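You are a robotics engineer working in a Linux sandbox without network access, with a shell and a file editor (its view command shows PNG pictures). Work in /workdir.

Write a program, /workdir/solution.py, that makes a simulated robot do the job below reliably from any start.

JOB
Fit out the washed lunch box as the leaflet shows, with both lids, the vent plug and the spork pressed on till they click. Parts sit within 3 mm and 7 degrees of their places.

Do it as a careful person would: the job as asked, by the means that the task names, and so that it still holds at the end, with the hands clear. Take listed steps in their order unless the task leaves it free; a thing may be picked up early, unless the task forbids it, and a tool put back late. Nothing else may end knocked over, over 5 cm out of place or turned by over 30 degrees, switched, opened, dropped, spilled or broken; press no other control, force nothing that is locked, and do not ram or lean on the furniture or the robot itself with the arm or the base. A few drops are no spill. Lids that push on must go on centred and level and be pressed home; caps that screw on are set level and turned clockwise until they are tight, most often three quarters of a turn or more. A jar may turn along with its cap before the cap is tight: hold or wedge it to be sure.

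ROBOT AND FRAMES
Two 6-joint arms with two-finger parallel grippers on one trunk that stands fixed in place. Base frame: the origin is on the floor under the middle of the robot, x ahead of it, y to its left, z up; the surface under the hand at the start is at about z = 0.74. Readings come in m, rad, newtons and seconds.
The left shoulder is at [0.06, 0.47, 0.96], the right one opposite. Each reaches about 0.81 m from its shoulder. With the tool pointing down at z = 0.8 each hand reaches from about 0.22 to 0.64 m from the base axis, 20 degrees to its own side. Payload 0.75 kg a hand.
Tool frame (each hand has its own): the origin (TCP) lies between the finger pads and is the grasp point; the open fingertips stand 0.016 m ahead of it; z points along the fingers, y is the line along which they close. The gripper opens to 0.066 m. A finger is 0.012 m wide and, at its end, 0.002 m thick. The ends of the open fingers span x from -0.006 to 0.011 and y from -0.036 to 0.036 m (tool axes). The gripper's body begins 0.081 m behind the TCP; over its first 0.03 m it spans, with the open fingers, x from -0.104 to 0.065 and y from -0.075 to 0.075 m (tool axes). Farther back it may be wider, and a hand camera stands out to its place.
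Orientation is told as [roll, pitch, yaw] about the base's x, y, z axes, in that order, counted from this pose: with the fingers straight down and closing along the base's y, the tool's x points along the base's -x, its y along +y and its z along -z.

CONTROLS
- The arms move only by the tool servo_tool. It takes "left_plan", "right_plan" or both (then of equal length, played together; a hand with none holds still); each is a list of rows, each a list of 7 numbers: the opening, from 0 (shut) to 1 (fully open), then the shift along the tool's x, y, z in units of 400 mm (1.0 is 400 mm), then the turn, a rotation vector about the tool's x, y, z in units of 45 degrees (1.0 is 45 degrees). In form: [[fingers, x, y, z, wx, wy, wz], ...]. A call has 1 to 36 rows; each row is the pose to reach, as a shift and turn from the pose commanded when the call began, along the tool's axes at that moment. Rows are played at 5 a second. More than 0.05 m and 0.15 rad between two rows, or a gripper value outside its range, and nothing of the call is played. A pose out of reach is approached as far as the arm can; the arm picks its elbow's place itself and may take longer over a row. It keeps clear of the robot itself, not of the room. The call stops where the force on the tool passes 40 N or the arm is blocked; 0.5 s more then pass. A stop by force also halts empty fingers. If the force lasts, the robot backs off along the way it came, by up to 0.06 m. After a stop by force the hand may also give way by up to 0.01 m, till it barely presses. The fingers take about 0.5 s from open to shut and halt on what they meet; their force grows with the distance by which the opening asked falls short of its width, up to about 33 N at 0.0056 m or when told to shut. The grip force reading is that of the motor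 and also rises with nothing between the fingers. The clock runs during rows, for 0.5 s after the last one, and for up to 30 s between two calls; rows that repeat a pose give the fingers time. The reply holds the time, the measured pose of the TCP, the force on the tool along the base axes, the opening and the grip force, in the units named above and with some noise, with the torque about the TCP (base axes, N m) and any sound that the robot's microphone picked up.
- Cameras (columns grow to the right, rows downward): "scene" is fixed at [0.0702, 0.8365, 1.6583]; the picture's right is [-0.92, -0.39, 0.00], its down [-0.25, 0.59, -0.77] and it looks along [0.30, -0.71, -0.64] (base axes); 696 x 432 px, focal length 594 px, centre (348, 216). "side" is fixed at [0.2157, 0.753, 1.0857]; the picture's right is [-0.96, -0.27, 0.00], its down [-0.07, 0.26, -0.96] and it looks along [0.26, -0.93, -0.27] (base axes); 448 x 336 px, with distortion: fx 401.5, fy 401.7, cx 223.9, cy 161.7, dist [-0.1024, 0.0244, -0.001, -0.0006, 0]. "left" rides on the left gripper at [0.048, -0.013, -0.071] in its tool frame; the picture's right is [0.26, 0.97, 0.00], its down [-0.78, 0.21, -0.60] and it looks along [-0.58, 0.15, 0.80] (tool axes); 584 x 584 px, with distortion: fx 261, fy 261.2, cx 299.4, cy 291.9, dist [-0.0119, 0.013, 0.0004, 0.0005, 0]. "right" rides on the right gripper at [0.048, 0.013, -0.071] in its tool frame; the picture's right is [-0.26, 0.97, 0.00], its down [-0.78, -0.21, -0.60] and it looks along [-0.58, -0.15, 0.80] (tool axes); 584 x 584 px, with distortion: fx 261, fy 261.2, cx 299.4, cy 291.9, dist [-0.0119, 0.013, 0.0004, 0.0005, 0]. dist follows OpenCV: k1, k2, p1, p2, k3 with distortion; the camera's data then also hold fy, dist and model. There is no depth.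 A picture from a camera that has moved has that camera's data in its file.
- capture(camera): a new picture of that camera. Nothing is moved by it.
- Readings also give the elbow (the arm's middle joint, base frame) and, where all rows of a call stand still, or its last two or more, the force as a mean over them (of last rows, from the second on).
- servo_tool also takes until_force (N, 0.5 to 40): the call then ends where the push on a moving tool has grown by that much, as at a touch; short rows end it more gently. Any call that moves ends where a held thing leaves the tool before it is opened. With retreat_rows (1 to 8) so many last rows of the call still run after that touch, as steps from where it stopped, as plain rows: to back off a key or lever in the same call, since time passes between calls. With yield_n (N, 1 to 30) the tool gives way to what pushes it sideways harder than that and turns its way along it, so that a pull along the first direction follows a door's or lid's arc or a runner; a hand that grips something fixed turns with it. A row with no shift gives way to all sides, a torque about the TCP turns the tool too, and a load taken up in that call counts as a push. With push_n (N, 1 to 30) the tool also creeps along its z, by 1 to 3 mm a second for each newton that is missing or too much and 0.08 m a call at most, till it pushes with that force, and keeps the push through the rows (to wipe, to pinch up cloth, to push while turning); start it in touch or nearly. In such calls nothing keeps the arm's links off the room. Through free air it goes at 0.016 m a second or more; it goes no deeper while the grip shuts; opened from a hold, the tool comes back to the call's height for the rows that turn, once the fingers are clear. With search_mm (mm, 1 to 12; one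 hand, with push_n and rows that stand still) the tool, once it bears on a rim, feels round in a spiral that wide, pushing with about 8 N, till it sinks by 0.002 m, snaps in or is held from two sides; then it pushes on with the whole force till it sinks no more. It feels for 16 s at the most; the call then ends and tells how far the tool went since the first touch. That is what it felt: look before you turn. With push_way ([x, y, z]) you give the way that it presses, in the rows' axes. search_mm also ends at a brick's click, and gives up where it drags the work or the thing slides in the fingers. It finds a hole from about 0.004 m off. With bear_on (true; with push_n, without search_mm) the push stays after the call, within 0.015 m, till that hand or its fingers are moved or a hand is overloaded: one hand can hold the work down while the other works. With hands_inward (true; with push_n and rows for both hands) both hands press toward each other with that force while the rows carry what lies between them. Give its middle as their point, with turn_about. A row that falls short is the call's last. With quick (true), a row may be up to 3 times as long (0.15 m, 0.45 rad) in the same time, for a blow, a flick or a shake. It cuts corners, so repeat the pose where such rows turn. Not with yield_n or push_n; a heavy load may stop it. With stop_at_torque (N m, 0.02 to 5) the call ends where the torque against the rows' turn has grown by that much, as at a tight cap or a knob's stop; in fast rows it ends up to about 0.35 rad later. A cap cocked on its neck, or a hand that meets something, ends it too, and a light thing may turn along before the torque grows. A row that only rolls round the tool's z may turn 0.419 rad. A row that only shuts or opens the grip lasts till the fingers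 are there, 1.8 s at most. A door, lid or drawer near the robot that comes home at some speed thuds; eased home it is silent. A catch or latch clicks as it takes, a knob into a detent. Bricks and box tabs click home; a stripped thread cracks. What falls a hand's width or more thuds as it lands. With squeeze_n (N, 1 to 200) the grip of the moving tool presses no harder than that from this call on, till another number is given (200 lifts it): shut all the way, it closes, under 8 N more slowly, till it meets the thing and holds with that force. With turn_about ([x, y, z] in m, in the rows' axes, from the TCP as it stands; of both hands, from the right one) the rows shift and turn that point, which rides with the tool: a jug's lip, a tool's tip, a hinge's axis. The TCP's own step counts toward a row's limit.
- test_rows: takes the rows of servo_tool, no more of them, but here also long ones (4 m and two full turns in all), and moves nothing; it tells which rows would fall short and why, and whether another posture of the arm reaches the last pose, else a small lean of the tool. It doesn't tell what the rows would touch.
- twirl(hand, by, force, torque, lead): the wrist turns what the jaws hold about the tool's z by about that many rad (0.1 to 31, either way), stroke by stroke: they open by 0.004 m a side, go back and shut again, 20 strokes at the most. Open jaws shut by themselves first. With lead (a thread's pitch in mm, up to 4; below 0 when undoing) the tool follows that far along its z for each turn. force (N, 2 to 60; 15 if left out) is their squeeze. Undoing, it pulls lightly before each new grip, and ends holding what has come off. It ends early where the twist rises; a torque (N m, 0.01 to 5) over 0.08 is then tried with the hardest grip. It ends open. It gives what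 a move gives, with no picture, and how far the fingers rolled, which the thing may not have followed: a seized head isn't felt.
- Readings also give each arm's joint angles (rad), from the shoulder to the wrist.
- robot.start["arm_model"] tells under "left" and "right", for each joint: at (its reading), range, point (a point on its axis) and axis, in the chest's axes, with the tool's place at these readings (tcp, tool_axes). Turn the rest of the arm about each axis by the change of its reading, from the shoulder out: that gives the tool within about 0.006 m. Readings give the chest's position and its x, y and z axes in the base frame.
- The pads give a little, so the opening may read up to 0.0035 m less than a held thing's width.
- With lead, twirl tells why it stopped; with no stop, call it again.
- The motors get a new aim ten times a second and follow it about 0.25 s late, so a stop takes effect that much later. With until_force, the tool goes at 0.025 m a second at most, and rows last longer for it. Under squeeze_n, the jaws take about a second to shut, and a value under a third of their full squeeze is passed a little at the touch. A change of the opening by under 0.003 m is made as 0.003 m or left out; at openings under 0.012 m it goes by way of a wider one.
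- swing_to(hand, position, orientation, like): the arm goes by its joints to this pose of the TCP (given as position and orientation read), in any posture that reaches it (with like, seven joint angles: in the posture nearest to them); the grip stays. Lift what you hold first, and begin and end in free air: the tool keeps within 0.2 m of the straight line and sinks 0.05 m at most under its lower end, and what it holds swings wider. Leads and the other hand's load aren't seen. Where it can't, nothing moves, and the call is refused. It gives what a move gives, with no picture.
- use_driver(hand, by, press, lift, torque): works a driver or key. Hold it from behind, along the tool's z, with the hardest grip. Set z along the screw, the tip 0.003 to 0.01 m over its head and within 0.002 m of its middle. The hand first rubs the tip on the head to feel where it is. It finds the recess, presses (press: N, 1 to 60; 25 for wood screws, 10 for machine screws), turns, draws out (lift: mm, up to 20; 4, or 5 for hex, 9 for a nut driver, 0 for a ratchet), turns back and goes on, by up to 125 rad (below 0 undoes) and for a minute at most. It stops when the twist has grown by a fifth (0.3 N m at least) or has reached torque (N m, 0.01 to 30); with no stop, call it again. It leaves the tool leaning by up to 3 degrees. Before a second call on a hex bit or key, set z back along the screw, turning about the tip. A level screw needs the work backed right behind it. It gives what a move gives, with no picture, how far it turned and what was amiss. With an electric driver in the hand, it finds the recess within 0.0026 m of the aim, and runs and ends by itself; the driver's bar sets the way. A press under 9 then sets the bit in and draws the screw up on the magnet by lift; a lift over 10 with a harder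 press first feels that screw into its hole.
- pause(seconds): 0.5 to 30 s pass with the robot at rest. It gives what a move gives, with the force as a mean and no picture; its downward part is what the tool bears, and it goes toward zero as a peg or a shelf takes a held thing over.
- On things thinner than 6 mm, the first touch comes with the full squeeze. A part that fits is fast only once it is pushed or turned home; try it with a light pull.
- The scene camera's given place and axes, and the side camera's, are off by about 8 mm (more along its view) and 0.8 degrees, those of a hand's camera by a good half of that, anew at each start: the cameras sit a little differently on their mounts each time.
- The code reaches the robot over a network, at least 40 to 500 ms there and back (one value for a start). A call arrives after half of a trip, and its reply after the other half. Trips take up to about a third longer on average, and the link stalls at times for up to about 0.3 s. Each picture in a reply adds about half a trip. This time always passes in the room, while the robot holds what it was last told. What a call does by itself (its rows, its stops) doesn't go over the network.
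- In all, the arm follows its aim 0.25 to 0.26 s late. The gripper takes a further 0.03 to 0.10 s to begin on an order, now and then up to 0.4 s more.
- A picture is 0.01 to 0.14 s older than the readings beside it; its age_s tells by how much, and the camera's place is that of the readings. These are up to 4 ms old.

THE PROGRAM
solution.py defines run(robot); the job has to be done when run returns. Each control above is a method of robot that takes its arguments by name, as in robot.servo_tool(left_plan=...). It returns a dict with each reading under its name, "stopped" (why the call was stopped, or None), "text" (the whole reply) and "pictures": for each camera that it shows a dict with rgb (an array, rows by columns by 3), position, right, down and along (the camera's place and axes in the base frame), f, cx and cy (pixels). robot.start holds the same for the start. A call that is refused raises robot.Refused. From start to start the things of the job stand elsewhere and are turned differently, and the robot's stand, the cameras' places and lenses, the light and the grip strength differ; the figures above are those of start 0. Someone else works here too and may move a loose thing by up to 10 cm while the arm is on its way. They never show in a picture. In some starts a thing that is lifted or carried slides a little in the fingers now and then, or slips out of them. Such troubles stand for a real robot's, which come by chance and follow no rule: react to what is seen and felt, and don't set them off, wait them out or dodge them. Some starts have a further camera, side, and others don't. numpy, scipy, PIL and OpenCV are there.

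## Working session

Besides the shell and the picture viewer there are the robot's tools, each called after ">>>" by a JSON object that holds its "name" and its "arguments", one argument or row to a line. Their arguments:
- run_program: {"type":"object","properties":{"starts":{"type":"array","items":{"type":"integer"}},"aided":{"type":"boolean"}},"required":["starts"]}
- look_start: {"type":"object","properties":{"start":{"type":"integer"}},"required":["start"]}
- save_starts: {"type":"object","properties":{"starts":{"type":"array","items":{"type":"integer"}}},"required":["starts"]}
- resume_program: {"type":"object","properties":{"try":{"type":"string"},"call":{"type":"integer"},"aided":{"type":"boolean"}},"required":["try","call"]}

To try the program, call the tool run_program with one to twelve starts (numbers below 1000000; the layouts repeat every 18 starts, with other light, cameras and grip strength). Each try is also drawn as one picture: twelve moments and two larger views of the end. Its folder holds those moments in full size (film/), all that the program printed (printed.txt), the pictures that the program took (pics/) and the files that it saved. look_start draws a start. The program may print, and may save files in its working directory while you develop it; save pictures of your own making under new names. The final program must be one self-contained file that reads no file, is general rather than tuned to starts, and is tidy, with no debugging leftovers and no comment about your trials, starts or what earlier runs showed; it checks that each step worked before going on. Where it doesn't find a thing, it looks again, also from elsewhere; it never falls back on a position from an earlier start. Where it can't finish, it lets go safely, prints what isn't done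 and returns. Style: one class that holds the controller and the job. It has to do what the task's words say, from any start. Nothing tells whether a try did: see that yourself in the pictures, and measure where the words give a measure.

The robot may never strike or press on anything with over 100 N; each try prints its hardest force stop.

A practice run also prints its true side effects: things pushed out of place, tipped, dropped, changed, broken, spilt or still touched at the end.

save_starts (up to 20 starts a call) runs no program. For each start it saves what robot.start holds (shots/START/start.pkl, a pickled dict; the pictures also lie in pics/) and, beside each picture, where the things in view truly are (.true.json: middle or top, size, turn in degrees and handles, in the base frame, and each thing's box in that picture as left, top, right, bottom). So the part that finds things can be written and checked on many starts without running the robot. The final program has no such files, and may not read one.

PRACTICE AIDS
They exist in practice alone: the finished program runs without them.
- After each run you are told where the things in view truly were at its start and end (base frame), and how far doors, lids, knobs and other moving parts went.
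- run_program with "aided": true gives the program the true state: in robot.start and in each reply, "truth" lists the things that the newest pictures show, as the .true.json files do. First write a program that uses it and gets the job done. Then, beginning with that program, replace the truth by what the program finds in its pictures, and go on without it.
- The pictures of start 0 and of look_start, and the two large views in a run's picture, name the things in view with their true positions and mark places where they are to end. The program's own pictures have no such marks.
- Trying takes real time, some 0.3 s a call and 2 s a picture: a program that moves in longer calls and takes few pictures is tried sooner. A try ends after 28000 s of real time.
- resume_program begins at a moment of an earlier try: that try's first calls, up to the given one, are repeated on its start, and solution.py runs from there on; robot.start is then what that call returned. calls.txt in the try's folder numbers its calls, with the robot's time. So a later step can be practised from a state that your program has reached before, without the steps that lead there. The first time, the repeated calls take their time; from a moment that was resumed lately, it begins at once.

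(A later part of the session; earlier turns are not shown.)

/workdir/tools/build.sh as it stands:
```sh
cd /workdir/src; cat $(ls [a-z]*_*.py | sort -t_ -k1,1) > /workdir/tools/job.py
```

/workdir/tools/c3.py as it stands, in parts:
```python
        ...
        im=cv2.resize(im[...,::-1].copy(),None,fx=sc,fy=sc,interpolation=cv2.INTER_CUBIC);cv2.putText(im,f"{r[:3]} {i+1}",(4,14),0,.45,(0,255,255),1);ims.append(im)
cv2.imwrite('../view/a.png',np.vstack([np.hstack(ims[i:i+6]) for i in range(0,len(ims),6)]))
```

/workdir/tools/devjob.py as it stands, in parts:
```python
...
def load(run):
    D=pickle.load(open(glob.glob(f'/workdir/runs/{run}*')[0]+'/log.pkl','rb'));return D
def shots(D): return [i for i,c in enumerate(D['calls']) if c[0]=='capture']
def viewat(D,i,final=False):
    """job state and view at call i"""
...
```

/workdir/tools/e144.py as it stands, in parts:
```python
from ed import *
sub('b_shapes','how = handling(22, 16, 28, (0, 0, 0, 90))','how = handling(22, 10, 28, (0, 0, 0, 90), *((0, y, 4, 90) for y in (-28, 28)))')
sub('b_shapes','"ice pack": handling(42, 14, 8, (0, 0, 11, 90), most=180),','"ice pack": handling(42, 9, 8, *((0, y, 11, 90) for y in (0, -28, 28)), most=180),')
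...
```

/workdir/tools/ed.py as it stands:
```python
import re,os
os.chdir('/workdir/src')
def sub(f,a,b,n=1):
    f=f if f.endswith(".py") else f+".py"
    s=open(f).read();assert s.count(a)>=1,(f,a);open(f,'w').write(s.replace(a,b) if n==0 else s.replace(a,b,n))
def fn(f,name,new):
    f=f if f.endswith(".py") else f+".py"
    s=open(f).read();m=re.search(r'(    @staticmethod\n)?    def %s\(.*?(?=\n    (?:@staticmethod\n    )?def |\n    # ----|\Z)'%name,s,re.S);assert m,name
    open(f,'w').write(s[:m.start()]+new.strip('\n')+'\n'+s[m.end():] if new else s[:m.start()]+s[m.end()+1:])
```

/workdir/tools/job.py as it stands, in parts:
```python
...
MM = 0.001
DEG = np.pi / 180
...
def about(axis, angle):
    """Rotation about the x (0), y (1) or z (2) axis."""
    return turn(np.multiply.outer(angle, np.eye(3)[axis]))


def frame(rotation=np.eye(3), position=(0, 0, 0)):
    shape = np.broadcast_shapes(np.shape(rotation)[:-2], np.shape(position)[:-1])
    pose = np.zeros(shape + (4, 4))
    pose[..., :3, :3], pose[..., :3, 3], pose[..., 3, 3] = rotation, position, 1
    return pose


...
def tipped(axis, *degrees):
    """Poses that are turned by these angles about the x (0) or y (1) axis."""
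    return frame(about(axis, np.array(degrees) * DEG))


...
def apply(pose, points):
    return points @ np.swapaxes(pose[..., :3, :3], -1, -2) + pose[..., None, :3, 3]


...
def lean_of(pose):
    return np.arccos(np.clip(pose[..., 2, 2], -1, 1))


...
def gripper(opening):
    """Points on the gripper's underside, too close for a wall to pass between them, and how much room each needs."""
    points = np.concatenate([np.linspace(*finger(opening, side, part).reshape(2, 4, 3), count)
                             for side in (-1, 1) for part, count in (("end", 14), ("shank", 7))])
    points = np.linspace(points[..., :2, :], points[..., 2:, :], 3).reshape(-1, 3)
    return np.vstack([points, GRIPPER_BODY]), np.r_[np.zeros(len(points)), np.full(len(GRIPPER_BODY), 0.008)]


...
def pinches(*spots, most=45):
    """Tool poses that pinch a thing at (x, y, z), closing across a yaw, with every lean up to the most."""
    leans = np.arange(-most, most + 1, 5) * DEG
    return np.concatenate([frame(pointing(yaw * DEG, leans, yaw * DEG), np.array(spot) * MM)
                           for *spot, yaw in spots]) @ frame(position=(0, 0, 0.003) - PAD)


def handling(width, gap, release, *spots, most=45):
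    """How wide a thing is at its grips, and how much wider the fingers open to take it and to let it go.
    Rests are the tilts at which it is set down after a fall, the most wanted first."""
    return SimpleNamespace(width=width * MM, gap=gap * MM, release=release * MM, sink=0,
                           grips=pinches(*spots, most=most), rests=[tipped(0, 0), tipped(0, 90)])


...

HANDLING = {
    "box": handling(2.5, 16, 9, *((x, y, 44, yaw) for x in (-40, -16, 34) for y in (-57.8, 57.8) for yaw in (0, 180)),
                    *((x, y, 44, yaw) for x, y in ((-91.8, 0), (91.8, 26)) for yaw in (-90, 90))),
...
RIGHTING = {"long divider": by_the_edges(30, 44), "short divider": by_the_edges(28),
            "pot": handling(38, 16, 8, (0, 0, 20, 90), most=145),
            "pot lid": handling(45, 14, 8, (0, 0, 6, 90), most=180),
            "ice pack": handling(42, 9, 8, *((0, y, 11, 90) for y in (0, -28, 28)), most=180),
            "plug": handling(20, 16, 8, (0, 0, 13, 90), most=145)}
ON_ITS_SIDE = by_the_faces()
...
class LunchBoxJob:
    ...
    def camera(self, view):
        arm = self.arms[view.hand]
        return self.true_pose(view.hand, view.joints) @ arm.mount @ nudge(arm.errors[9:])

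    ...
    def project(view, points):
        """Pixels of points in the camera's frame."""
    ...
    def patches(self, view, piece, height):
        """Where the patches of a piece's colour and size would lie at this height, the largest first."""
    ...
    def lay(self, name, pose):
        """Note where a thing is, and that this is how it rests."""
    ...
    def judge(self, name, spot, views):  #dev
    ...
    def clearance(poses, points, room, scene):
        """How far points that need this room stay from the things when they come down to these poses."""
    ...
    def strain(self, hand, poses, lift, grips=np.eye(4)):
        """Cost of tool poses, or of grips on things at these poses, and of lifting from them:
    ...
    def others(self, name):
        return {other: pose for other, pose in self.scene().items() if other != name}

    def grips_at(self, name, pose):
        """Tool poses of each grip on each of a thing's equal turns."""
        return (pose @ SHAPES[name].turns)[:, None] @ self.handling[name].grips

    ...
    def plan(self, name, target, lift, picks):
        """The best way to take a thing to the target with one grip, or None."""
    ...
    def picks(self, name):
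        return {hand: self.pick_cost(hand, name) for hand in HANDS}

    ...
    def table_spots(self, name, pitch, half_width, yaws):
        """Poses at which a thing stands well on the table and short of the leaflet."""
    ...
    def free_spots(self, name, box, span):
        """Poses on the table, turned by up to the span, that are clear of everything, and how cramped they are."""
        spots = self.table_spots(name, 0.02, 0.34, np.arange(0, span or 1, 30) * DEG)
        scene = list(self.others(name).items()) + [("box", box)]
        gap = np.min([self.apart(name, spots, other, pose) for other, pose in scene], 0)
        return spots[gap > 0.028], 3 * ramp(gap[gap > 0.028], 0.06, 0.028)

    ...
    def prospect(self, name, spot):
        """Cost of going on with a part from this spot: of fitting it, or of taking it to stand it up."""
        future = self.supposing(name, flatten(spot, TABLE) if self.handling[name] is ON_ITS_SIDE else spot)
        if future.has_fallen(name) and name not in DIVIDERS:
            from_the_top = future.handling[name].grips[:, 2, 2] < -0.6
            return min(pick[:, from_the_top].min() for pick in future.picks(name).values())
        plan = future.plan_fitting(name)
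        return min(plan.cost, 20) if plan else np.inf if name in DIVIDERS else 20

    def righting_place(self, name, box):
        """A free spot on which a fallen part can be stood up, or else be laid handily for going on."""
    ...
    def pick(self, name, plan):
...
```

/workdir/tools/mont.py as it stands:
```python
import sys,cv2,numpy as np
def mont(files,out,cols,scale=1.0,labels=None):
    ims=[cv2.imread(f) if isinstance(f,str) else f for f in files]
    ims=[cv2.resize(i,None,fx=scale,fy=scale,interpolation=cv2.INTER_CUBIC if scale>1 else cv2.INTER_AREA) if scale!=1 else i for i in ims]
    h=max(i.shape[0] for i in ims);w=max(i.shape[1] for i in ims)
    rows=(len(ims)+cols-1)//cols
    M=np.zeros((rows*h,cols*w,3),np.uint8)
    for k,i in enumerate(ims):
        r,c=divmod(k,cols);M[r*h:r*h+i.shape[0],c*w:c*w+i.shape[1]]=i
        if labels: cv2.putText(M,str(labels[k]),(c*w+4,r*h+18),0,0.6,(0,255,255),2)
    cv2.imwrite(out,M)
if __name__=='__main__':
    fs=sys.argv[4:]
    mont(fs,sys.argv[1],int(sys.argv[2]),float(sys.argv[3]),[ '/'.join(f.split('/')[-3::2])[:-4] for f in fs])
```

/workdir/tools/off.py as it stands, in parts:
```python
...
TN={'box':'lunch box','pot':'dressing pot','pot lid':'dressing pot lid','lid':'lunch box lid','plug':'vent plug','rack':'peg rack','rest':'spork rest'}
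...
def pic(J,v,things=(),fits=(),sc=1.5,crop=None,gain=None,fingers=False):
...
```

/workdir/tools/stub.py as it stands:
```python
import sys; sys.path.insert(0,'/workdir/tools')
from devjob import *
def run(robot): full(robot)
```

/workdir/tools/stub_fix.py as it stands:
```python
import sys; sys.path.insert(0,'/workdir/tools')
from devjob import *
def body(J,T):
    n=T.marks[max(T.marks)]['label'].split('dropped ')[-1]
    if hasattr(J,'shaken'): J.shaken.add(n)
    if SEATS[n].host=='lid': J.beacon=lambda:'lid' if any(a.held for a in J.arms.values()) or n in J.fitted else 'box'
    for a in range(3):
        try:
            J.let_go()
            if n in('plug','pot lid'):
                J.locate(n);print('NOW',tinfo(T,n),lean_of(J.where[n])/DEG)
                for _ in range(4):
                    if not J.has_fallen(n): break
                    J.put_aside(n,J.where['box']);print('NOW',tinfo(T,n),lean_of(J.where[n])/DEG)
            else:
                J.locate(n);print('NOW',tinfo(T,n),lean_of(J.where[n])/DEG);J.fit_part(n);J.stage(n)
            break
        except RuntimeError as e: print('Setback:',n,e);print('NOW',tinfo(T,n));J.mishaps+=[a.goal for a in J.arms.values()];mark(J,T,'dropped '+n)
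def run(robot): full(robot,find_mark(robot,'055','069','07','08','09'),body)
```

View /workdir/view/a.png

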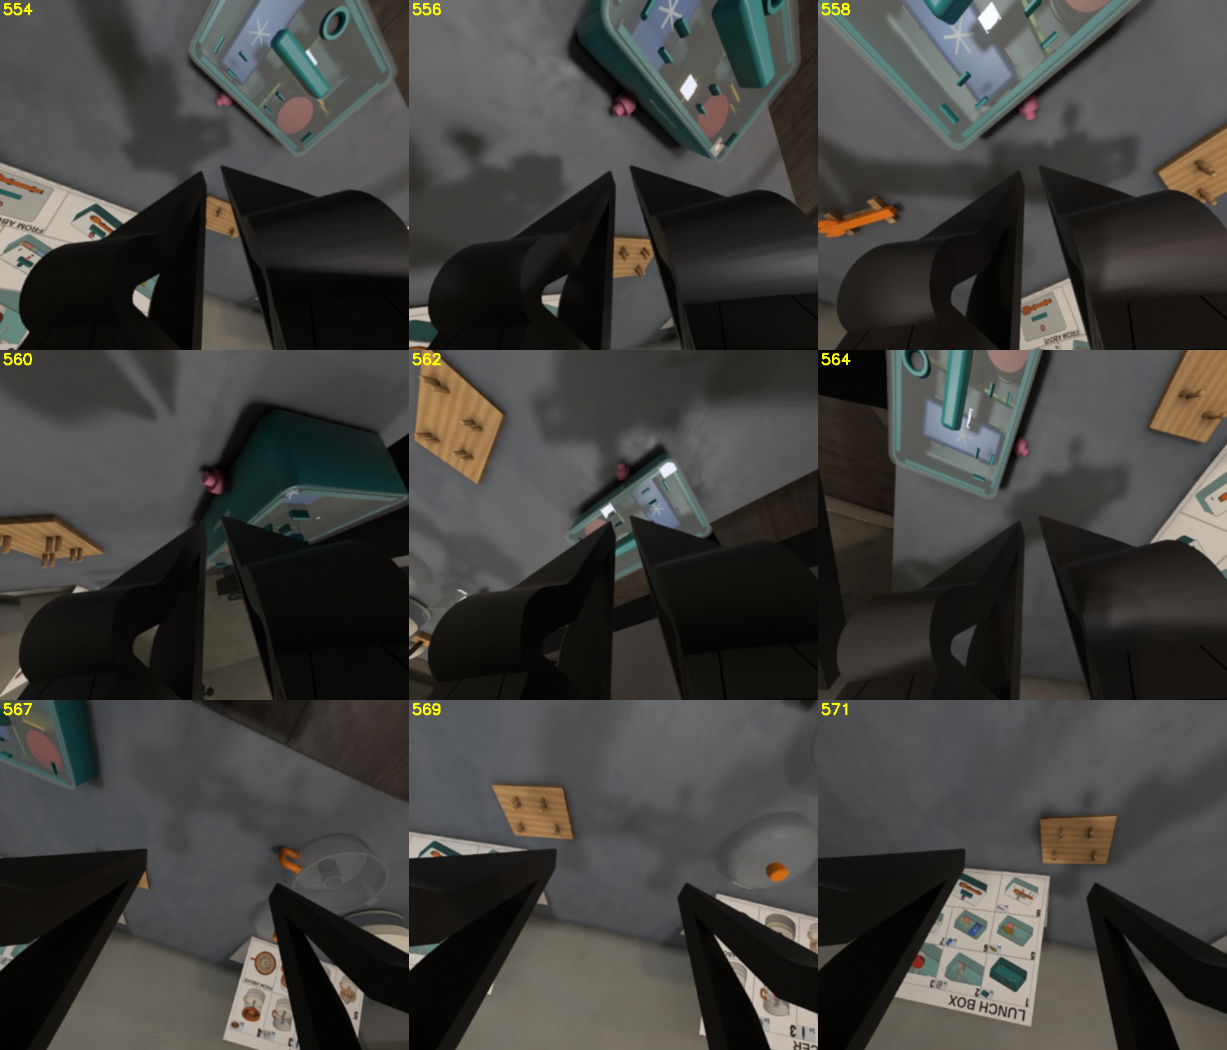

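```bash
cd /workdir/tools; cat st2.py | head -30; grep -n "def pic" -A14 off.py
```

```text
import re,sys,glob,numpy as np
rows=[]
for run in sys.argv[1:]:
  for d in sorted(glob.glob(f'/workdir/runs/{run}_*')):
    try: L=open(d+'/full.txt').read().split('\n')
    except: continue
    seq=None
    for l in L:
        if '] closed' in l:
            seq=dict(d=d.split('/')[-1],g=[],blocked=0); rows.append(seq)
        m=re.match(r'\[(\d+)\] grip ([a-z ]+) (\d+) ([\d.]+) \[(.*?)\] (-?[\d.]+) ?(SLID)?',l)
        if m and seq is not None:
            s=np.array(m[5].split(),float)
            seq['g'].append((int(m[1]),m[2],int(m[3]),float(m[4]),s,float(m[6]),m[7]))
        if 'BLOCKED' in l and seq is not None: seq['blocked']+=1
for q in rows:
    g=q['g']
    if len(g)<2: continue
    v=[-0.78*x[4][0]-0.6*x[4][2] for x in g[1:]]
    if max(abs(np.array(v[:3])))>0.55 or any(x[6] for x in g) or q['blocked']>1:
        print(q['d'],g[0][1],g[0][0],'B',q['blocked'],'fresh %d %.2f b%.2f |'%(g[0][2],g[0][3],g[0][5]),' '.join('%.1f/%.2f/%.1f%s'%(vv,x[3],x[5],'S' if x[6] else '') for vv,x in list(zip(v,g[1:]))[:6]))
print(len(rows))
14:def pic(J,v,things=(),fits=(),sc=1.5,crop=None,gain=None,fingers=False):
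15-    g=gain or min(2.2,200/np.percentile(v.image,97))
16-    im=cv2.resize(np.clip(v.image[...,::-1]*g,0,255).astype(np.uint8),None,fx=sc,fy=sc,interpolation=cv2.INTER_CUBIC)
17-    def dot(p,c,r=.8):
18-        if np.isfinite(p).all(): cv2.circle(im,tuple(int(x) for x in ((p+.5)*sc-.5)*16),int(16*r),c,-1,cv2.LINE_AA,4)
19-    for n,pose in things:
20-        for pc in (SHAPES[n].pieces if isinstance(n,str) else n):
21-            for p in J.outline(v,pc.points,inv(J.camera(v))@pose)[1][::2]: dot(p,(255,0,255),.6)
22-    for f in fits:
23-        for p,a in zip(f.edges,f.agrees): dot(p,(0,255,0) if a else (0,0,255),.6)
24-    if fingers: cv2.drawContours(im,cv2.findContours(cv2.resize(v.fingers,None,fx=sc,fy=sc),0,1)[0],-1,(0,255,255),1)
25-    if crop: im=im[max(0,int(crop[1]*sc)):int(crop[3]*sc),max(0,int(crop[0]*sc)):int(crop[2]*sc)]
26-    return im
27-def ss(s): return np.r_[s[:3]/MM,s[3:]/DEG]
28-def calib_old(run,h,idx,truthcal=True):
```

```bash
cd /workdir/tools; cat > t44.py <<'E'
from devjob import *
run,n=sys.argv[1],sys.argv[2].replace('_',' ');D=load(run);V=[viewat(D,int(c)-1) for c in sys.argv[3:]];J=V[-1][0];views=[v[1] for v in V];J.robot=SimpleNamespace(calls=[0])
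t=next(t for t in V[-1][2] if t['name']==TN.get(n,n));print(t['centre'],t['yaw'],t['tilt'])
spot=J.patches(views[0],SHAPES[n].fallen[0],TABLE+.015)[0];F=[];f0=J.fit
def spy(v,*a,**k): F.append((v,f0(v,*a,**k)));return F[-1][1]
J.fit=spy;J.inspect=lambda n:True
print(J.judge(n,spot,views));ims=[]
k=len(TILTS[n]);last=F[-3*k:]
for row in sorted(range(k),key=lambda r:-sum(last[j*k+r][1].merit for j in range(3)))[:3]:
    for j in range(3):
        v,f=last[j*k+row];c=J.project(v,apply(inv(J.camera(v)),spot[None]))[0];r=SHAPES[n].size.max()*2000
        im=pic(J,v,things=[(SHAPES[n].fallen,f.pose)],fits=[f],sc=150/r,crop=(c[0]-r,c[1]-r,c[0]+r,c[1]+r));im=cv2.resize(im,(300,300));cv2.putText(im,'%d %.2f'%(lean_of(f.pose)/DEG,f.support),(4,20),0,.6,(0,255,255),1);ims.append(im)
mont(ims,'../view/a.png',3)
E
python t44.py 087_start14 plug 556 558 560
```

```text
[0.403, 0.002, 0.75] -109.0 90
[1] study plug [399.8  -2.  752.3] [(28, 69, 69, 0, [0.63, 0.31, 0.46]), (27, 152, 152, 2, [0.57, 0.33, 0.51]), (25, 107, 107, 1, [0.45, 0.36, 0.58]), (24, 10, 0, 2, [0.51, 0.39, 0.47])]
False
```

View /workdir/view/a.png

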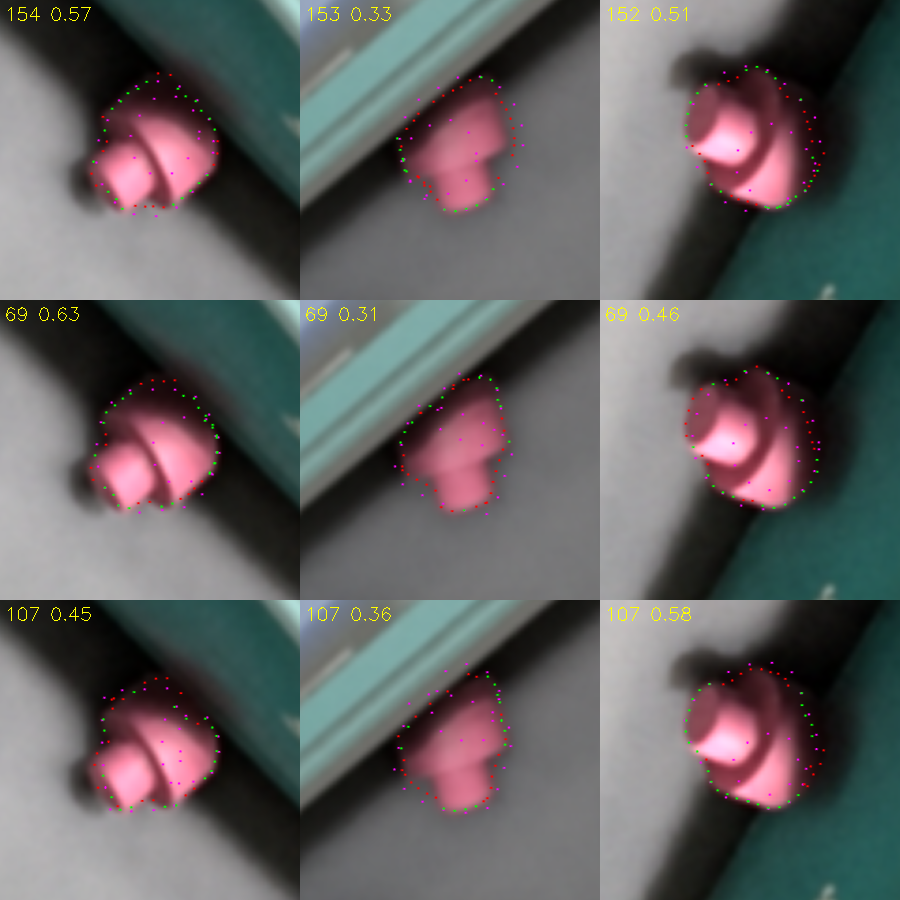

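```bash
cd /workdir/tools; cat > e146.py <<'E'
from ed import *
sub('b_shapes','rests=[tipped(0, 0), tipped(0, 90)])','rests=tipped(0, 0, 90, 180)[:, None])')
sub('b_shapes','''HANDLING = {
''','''def by_head_or_ends():
    """Grips on the plug across its head, and from end to end."""
    how = handling(20, 16, 8, (0, 0, 13, 90), most=180)
    ends = frame(about(0, 90 * DEG), (0, 0, 10 * MM)) @ pinches((0, 0, 0, 0), (0, 0, 0, 180), most=0)
    how.grips = np.concatenate([how.grips, ends])
    return how


HANDLING = {
''')
sub('b_shapes','"pot": handling(38, 16, 8, (0, 0, 20, 90), most=145),','"pot": handling(38, 16, 8, (0, 0, 20, 90), most=180),')
sub('b_shapes','"plug": handling(20, 16, 8, (0, 0, 13, 90), most=145)}','"plug": by_head_or_ends()}')
sub('e_plan','''"""Cost of going on with a part from this spot: of fitting it, or of taking it to stand it up."""''','''"""Cost of going on with a part from this spot: of fitting it, or of taking it to turn it further up."""''')
sub('e_plan','''            from_the_top = future.handling[name].grips[:, 2, 2] < -0.6
            return min(pick[:, from_the_top].min() for pick in future.picks(name).values())''','''            onward = future.handling[name].grips[:, 2, 2] < (0.8 if spot[2, 2] < -0.5 else -0.6)
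            return min(pick[:, onward].min() for pick in future.picks(name).values())''')
E
python e146.py; sh build.sh; cat > t40.py <<'E'
from devjob import *
n=sys.argv[1].replace('_',' ')
for a in sys.argv[2:]:
    run,c=a.split(':');D=load(run);i=min(k for k in shots(D) if k+1>=int(c));J,v,tr=viewat(D,i);J.robot=SimpleNamespace(calls=[0])
    J.lay(n,J.where[n]);print(run,lean_of(J.where[n])/DEG,J.handling[n].width,(inv(J.where['box'])@J.where[n])[:3,3]/MM,[round(p.min(),1) for p in J.picks(n).values()])
    t=time.time();spot,plan=J.righting_place(n,J.where['box']);print('  ',plan and (plan.hand,plan.cost,lean_of(spot)/DEG,spot[:3,3]/MM,plan.grip[2,:3]),time.time()-t)
E
grep -n "out of reach" -B2 ../runs/087_start{8,12,13,11}/full.txt | grep study | cut -c1-130 | head -30; python t40.py plug 087_start8:1040 087_start8:980 087_start12:490 087_start12:520
```

```text
../runs/087_start8/full.txt-392-[555] study plug [350.2  83.9 750.5] [(103, 178, 180, 2, [0.94, 0.83, 0.96]), (99, 178, 180, 2, [0
../runs/087_start8/full.txt-395-[568] study plug [350.5  84.1 750. ] [(100, 177, 180, 1, [0.94, 0.81, 0.92]), (99, 177, 180, 2, [0
../runs/087_start8/full.txt-398-[581] study plug [349.9  83.9 751.4] [(96, 176, 180, 3, [0.94, 0.79, 0.92]), (94, 177, 180, 3, [0.
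../runs/087_start8/full.txt-401-[594] study plug [350.2  84.4 750.6] [(88, 179, 180, 2, [0.74, 0.75, 0.96]), (86, 179, 180, 2, [0.
../runs/087_start8/full.txt-404-[607] study plug [350.2  83.8 751.3] [(96, 177, 180, 2, [0.94, 0.77, 0.92]), (96, 177, 180, 3, [0.
../runs/087_start8/full.txt-626-[962] study plug [404.  100.5 753. ] [(110, 91, 90, 1, [0.93, 0.92, 0.93]), (35, 159, 159, 5, [0.4
../runs/087_start8/full.txt-629-[975] study plug [403.9 100.5 752.9] [(106, 91, 90, 1, [0.93, 0.87, 0.89]), (104, 91, 90, 1, [0.93
../runs/087_start8/full.txt-646-[1015] study plug [405.   92.3 751.9] [(108, 90, 90, 1, [0.93, 0.93, 0.91]), (104, 89, 90, 1, [0.9
../runs/087_start8/full.txt-649-[1028] study plug [404.6  91.5 753.6] [(103, 92, 90, 2, [0.93, 0.93, 0.91]), (102, 91, 90, 2, [0.9
../runs/087_start8/full.txt-652-[1041] study plug [405.3  92.3 751.6] [(97, 91, 90, 1, [0.93, 0.82, 0.95]), (97, 91, 90, 1, [0.93,
../runs/087_start8/full.txt-655-[1054] study plug [404.5  92.1 753.1] [(104, 92, 90, 1, [0.93, 0.87, 0.9]), (100, 92, 90, 1, [0.93
../runs/087_start12/full.txt-394-[473] study plug [ 398.2 -164.6  749. ] [(84, 180, 180, 1, [0.83, 0.68, 0.91]), (83, 179, 180, 1,
../runs/087_start12/full.txt-397-[486] study plug [ 397.9 -164.9  751.1] [(67, 178, 180, 3, [0.83, 0.71, 0.91]), (65, 155, 155, 0,
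../runs/087_start12/full.txt-400-[499] study plug [ 397.7 -164.8  749.4] [(73, 178, 180, 2, [0.91, 0.64, 0.87]), (72, 178, 180, 2,
../runs/087_start12/full.txt-403-[512] study plug [ 398.1 -164.9  749.3] [(72, 177, 180, 2, [0.86, 0.62, 0.89]), (72, 177, 180, 2,
../runs/087_start12/full.txt-406-[525] study plug [ 398.  -164.9  751.6] [(69, 179, 180, 3, [0.89, 0.62, 0.94]), (67, 155, 155, 0,
../runs/087_start12/full.txt-409-[538] study plug [ 398.  -164.8  749.3] [(72, 178, 180, 2, [0.89, 0.61, 0.9]), (71, 177, 180, 2, 
../runs/087_start12/full.txt-412-[551] study plug [ 398.1 -164.9  749.4] [(75, 178, 180, 2, [0.86, 0.6, 0.93]), (73, 178, 180, 3, 
../runs/087_start13/full.txt-392-[476] study plug [ 330.  -149.4  749.7] [(97, 179, 180, 1, [0.84, 0.81, 0.9]), (88, 179, 180, 1, 
../runs/087_start13/full.txt-395-[489] study plug [ 329.8 -149.4  749.4] [(96, 180, 180, 1, [0.84, 0.74, 0.93]), (92, 180, 180, 1,
../runs/087_start11/full.txt-386-[490] study plug [320.5 -97.5 750.3] [(71, 164, 164, 1, [0.67, 0.94, 0.76]), (68, 179, 180, 2, [0
../runs/087_start11/full.txt-389-[505] study plug [320.5 -97.8 750.2] [(99, 176, 180, 2, [0.94, 0.8, 0.96]), (98, 176, 180, 2, [0.
087_start8 90.0 0.02 [-31.1 -80.9   9.8] [np.float64(2.1), np.float64(inf)]
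   ('left', np.float64(2.150484628862043), np.float64(90.0), array([400., 330., 750.]), array([-0., -1., -0.])) 5.837496995925903
087_start8 90.0 0.02 [-34.7 -84.3   9.6] [np.float64(1.8), np.float64(inf)]
   ('left', np.float64(1.819906109431953), np.float64(90.0), array([465. , 308.7, 750. ]), array([-0., -1., -0.])) 6.449800491333008
087_start12 180.0 0.02 [-56.8  83.6  20.5] [np.float64(inf), np.float64(0.3)]
   ('right', np.float64(0.5359134603103237), np.float64(180.0), array([ 340., -340.,  760.]), array([0.2, 0. , 1. ])) 13.094293355941772
087_start12 180.0 0.02 [-57.2  83.6  20.4] [np.float64(inf), np.float64(0.3)]
   ('right', np.float64(0.5156033401045143), np.float64(180.0), array([ 540., -340.,  760.]), array([0.2, 0. , 1. ])) 11.869025230407715
```

```bash
cd /workdir/tools; cat > e147.py <<'E'
from ed import *
sub('e_plan','self.table_spots(name, 0.02, 0.34,','self.table_spots(name, 0.02, 0.31,')
E
python e147.py; sh build.sh; cp stub_fix.py ../solution.py
```

```text
(no output)
```

>>> {"name": "resume_program", "arguments": {
  "try": "087_start12",
  "call": 465,
  "aided": true
}}

```text
start 12: the program ran to its end; ended at 830 s after 129 calls; force stops 0; side effects: none; picture: runs/088_start12/film.png
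truly, at the start (base frame, m): lunch box middle [0.422, -0.107, 0.77], turned 175.0 degrees; dressing pot middle [0.558, 0.024, 0.76], turned 113.0 degrees; long divider middle [0.456, 0.06, 0.774], turned -90.0 degrees; short divider middle [0.415, 0.059, 0.774], turned -90.0 degrees; ice pack middle [0.475, 0.194, 0.751], turned -23.0 degrees; dressing pot lid middle [0.336, 0.211, 0.746], turned -113.0 degrees; lunch box lid middle [0.627, -0.385, 0.757], turned 146.0 degrees; vent plug middle [0.308, -0.269, 0.75], turned -108.0 degrees; spork middle [0.414, -0.262, 0.757], turned -67.0 degrees; peg rack middle [0.437, 0.06, 0.755], turned -90.0 degrees; spork rest middle [0.412, -0.257, 0.746], turned -67.0 degrees; leaflet middle [0.785, -0.013, 0.873], turned -99.0 degrees
truly, at the end (base frame, m): lunch box middle [0.366, -0.074, 0.77], turned 165.0 degrees; dressing pot middle [0.327, -0.033, 0.764], turned 55.0 degrees; long divider middle [0.356, -0.071, 0.768], turned -105.0 degrees; short divider middle [0.318, -0.061, 0.768], turned -14.0 degrees; ice pack middle [0.407, -0.085, 0.755], turned -15.0 degrees; dressing pot lid middle [0.327, -0.033, 0.782], turned -169.0 degrees; lunch box lid middle [0.366, -0.074, 0.811], turned 165.0 degrees; vent plug middle [0.567, -0.237, 0.75], turned -143.0 degrees; spork middle [0.414, -0.262, 0.757], turned -67.0 degrees; spork rest middle [0.412, -0.257, 0.746], turned -67.0 degrees; juice jug middle [0.37, 0.556, 0.774], turned -90.0 degrees; leaflet middle [0.785, -0.013, 0.873], turned -99.0 degrees; dust cover middle [0.545, 0.575, 0.778], turned -90.0 degrees; peg rack middle [0.439, 0.059, 0.755], turned -89.0 degrees
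```

>>> {"name": "resume_program", "arguments": {
  "try": "087_start8",
  "call": 954,
  "aided": true
}}

```text
start 8: the program ran to its end; ended at 1575 s after 10 calls; force stops 0; side effects: none; picture: runs/089_start8/film.png
truly, at the start (base frame, m): lunch box middle [0.497, -0.088, 0.77], turned -91.0 degrees; dressing pot middle [0.547, 0.231, 0.76], turned -55.0 degrees; long divider middle [0.627, 0.089, 0.774], turned -101.0 degrees; short divider middle [0.586, 0.097, 0.774], turned -101.0 degrees; ice pack middle [0.36, 0.187, 0.751], turned 155.0 degrees; dressing pot lid middle [0.356, -0.1, 0.746], turned -95.0 degrees; lunch box lid middle [0.568, -0.355, 0.757], turned 84.0 degrees; vent plug middle [0.386, 0.026, 0.75], turned -163.0 degrees; spork middle [0.333, -0.221, 0.757], turned -104.0 degrees; spork rest middle [0.334, -0.216, 0.746], turned -104.0 degrees; peg rack middle [0.608, 0.093, 0.755], turned -101.0 degrees; leaflet middle [0.797, -0.041, 0.873], turned -95.0 degrees
truly, at the end (base frame, m): lunch box middle [0.375, 0.009, 0.77], turned -166.0 degrees; dressing pot middle [0.319, 0.026, 0.764], turned -110.0 degrees; long divider middle [0.364, 0.007, 0.768], turned -76.0 degrees; short divider middle [0.326, -0.003, 0.768], turned 14.0 degrees; ice pack middle [0.416, 0.02, 0.755], turned -166.0 degrees; dressing pot lid middle [0.319, 0.026, 0.782], turned -66.0 degrees; lunch box lid middle [0.375, 0.009, 0.811], turned -166.0 degrees; vent plug middle [0.398, 0.101, 0.75], turned -100.0 degrees; spork middle [0.333, -0.221, 0.757], turned -104.0 degrees; peg rack middle [0.584, 0.105, 0.755], turned -78.0 degrees; spork rest middle [0.334, -0.216, 0.746], turned -104.0 degrees; juice jug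 middle [0.37, 0.507, 0.774], turned -90.0 degrees; dust cover middle [0.545, 0.525, 0.778], turned -90.0 degrees; leaflet middle [0.797, -0.041, 0.873], turned -95.0 degrees
```

```bash
cd /workdir/runs; for r in 088_start12 089_start8; do echo == $r; grep -v "  down\|lowered\|  press\|flake\|line up\|track box\|other" $r/full.txt | cut -c1-150 | head -24; done; cat 089_start8/printed.txt | tail -5
```

```text
== 088_start12
[475] study plug [ 397.8 -164.8  751.1] [(65, 179, 180, 3, [0.81, 0.62, 0.94]), (58, 157, 157, 0, [0.57, 0.94, 0.62]), (56, 157, 157, 1, [0.52, 0.94, 
NOW {'centre': [0.401, -0.169, 0.75], 'yaw': 147.0, 'tilt': 180, 'foot_top_z': [0.74, 0.76]} 180.0
[475] ===== aside plug right 0.59 [ 340. -310.  760.] 180.0 10.0
[479] track plug 56 0.88 [ 0.5 -2.1 -0.4  0.1 -0.1 -0.1] [0.1 0.4 0.6 0.3 0.3 1. ] 0.18 
[487] closed 18.5 [-0.4  0.  -0.3] -0.43 32.9
[489] grip plug 41 0.93 [-0.1 -0.5 -0.7 -0.   0.5  0. ] 0.11 
[491] grip plug 40 0.91 [ 0.1  0.   0.2 -0.1  0.   0. ] -0.39 
[515] study plug [ 339.6 -310.2  749.1] [(85, 179, 180, 1, [0.94, 0.59, 0.89]), (83, 180, 180, 1, [0.94, 0.55, 0.89]), (72, 21, 21, 8, [0.88, 0.94, 0.
NOW {'centre': [0.34, -0.313, 0.75], 'yaw': 106.0, 'tilt': 180, 'foot_top_z': [0.74, 0.76]} 180.0
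[515] ===== aside plug right 8.44 [ 535.  -261.3  750. ] 90.0 40.0
[519] track plug 47 0.96 [ 2.4  0.7 -0.2 -0.1  0.1 -5.6] [0.1 0.1 0.6 0.3 0.3 4.3] 0.18 wide
[526] closed 18.5 [-0.7  0.  -0.5] -0.29 32.8
[528] grip plug 33 0.85 [ 0.  -0.4 -0.5  0.2  0.9  0.2] 0.12 
[530] grip plug 35 0.95 [-0.1  0.1 -0.1  0.  -0.2  0. ] 0.18 
[553] study plug [ 541.9 -272.9  751.3] [(109, 90, 90, 1, [0.95, 0.85, 0.91]), (106, 90, 90, 1, [0.95, 0.85, 0.89]), (106, 90, 90, 1, [0.93, 0.85, 0.9
NOW {'centre': [0.543, -0.277, 0.75], 'yaw': 29.0, 'tilt': 90, 'foot_top_z': [0.737, 0.763]} 90.0
[553] ===== aside plug right 7.51 [ 560. -230.  740.] 0.0 130.0
[557] track plug 53 0.96 [ 1.1  0.3  0.   0.1 -0.7  0. ] [0.1 0.1 0.6 0.3 0.3 0.4] -0.14 
[564] closed 18.5 [ 0.8  0.  -1.3] -0.45 32.5
[566] grip plug 39 0.91 [-0.1 -0.5  0.3 -0.1  0.3  0.2] 0.03 
[569] grip plug 24 0.57 [-0.3  0.1 -0.2  0.  -0.2 -0. ] 0.42 
[592] study plug [ 564.9 -230.4  753.1] [(110, 2, 0, 1, [0.95, 0.95, 0.93]), (110, 2, 0, 1, [0.95, 0.95, 0.93]), (109, 2, 0, 1, [0.95, 0.95, 0.92]), (
[594] track plug 46 0.96 [ 0.3 -1.4 -0.4  0.  -0.1  0. ] [0.2 0.1 0.7 0.3 0.3 1. ] -0.39 
NOW {'centre': [0.567, -0.237, 0.75], 'yaw': -143.0, 'tilt': 0, 'foot_top_z': [0.74, 0.76]} 0.09180693463413381
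== 089_start8
[964] study plug [404.2 100.6 752.9] [(106, 91, 90, 1, [0.93, 0.82, 0.95]), (105, 91, 90, 1, [0.93, 0.85, 0.91]), (33, 158, 158, 5, [0.37, 0.64, 0.48]
NOW {'centre': [0.398, 0.101, 0.75], 'yaw': -100.0, 'tilt': 90, 'foot_top_z': [0.738, 0.762]} 90.0
NOW {'centre': [0.398, 0.101, 0.75], 'yaw': -100.0, 'tilt': 90, 'foot_top_z': [0.738, 0.762]} 90.0
NOW {'centre': [0.398, 0.101, 0.75], 'yaw': -100.0, 'tilt': 90, 'foot_top_z': [0.738, 0.762]} 90.0
NOW {'centre': [0.398, 0.101, 0.75], 'yaw': -100.0, 'tilt': 90, 'foot_top_z': [0.738, 0.762]} 90.0
NOW {'centre': [0.398, 0.101, 0.75], 'yaw': -100.0, 'tilt': 90, 'foot_top_z': [0.738, 0.762]} 90.0
```

```bash
cd /workdir/tools; cat > t45.py <<'E'
from devjob import *
n='plug'
D=load('087_start8');i=min(k for k in shots(D) if k+1>=966);J,v,tr=viewat(D,i);J.robot=SimpleNamespace(calls=[0]);J.lay(n,J.where[n])
print((inv(J.where['box'])@J.where[n])[:3]*(1,1,1,1e3),[ (round(p.min(),1),p.argmin()) for p in J.picks(n).values()])
for c in (966,980,1020,1040):
    i=min(k for k in shots(D) if k+1>=c);J,v,tr=viewat(D,i);J.robot=SimpleNamespace(calls=[0]);J.lay(n,J.where[n])
    how=J.handling[n];tools=J.grips_at(n,J.where[n])[:,-2:].reshape(-1,4,4);tools=tools[tools[:,2,2]<-.55]
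    print(c,[round(p.min(),1) for p in J.picks(n).values()],(J.clearance(tools,*gripper(.036),J.others(n))/MM).round(),J.strain('left',tools,LIFT).round())
    s,p=J.righting_place(n,J.where['box']);print(p and p.cost)
E
python t45.py
```

```text
[[ -0.4  -0.   -0.9 -38.3]
 [ -0.9  -0.    0.4 -77.5]
 [ -0.    1.   -0.    9.8]] [(np.float64(inf), np.int64(0)), (np.float64(inf), np.int64(0))]
966 [np.float64(inf), np.float64(inf)] [ -2.  -5.  -2.  -2. -12.  -8. -19. -16. -27. -22. -34. -30. -45. -54.] [ 4.  4.  2.  2.  0.  0.  0.  0.  0.  0.  3.  2. inf inf]
None
980 [np.float64(1.8), np.float64(inf)] [  5.  -5.   5.   5.  -5.  -2. -15. -11. -22. -19. -35. -30. -49. -55.] [ 4.  4.  2.  2.  0.  0.  0.  0.  0.  0.  3.  3. inf inf]
1.8333474844074258
1020 [np.float64(1.8), np.float64(inf)] [  6.  -5.   6.   6.  -3.   2. -13.  -9. -21. -17. -33. -30. -45. -54.] [ 4.  4.  2.  2.  0.  0.  0.  0.  0.  0.  6.  5. inf inf]
1.795851118908551
1040 [np.float64(2.1), np.float64(inf)] [  4.  -5.   4.   4.  -5.  -1. -14. -11. -22. -19. -34. -30. -45. -54.] [ 4.  4.  2.  2.  0.  0.  0.  0.  0.  0.  6.  5. inf inf]
2.1465939554709434
```

```bash
cd /workdir; cp tools/stub.py solution.py
```

```text
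(no output)
```

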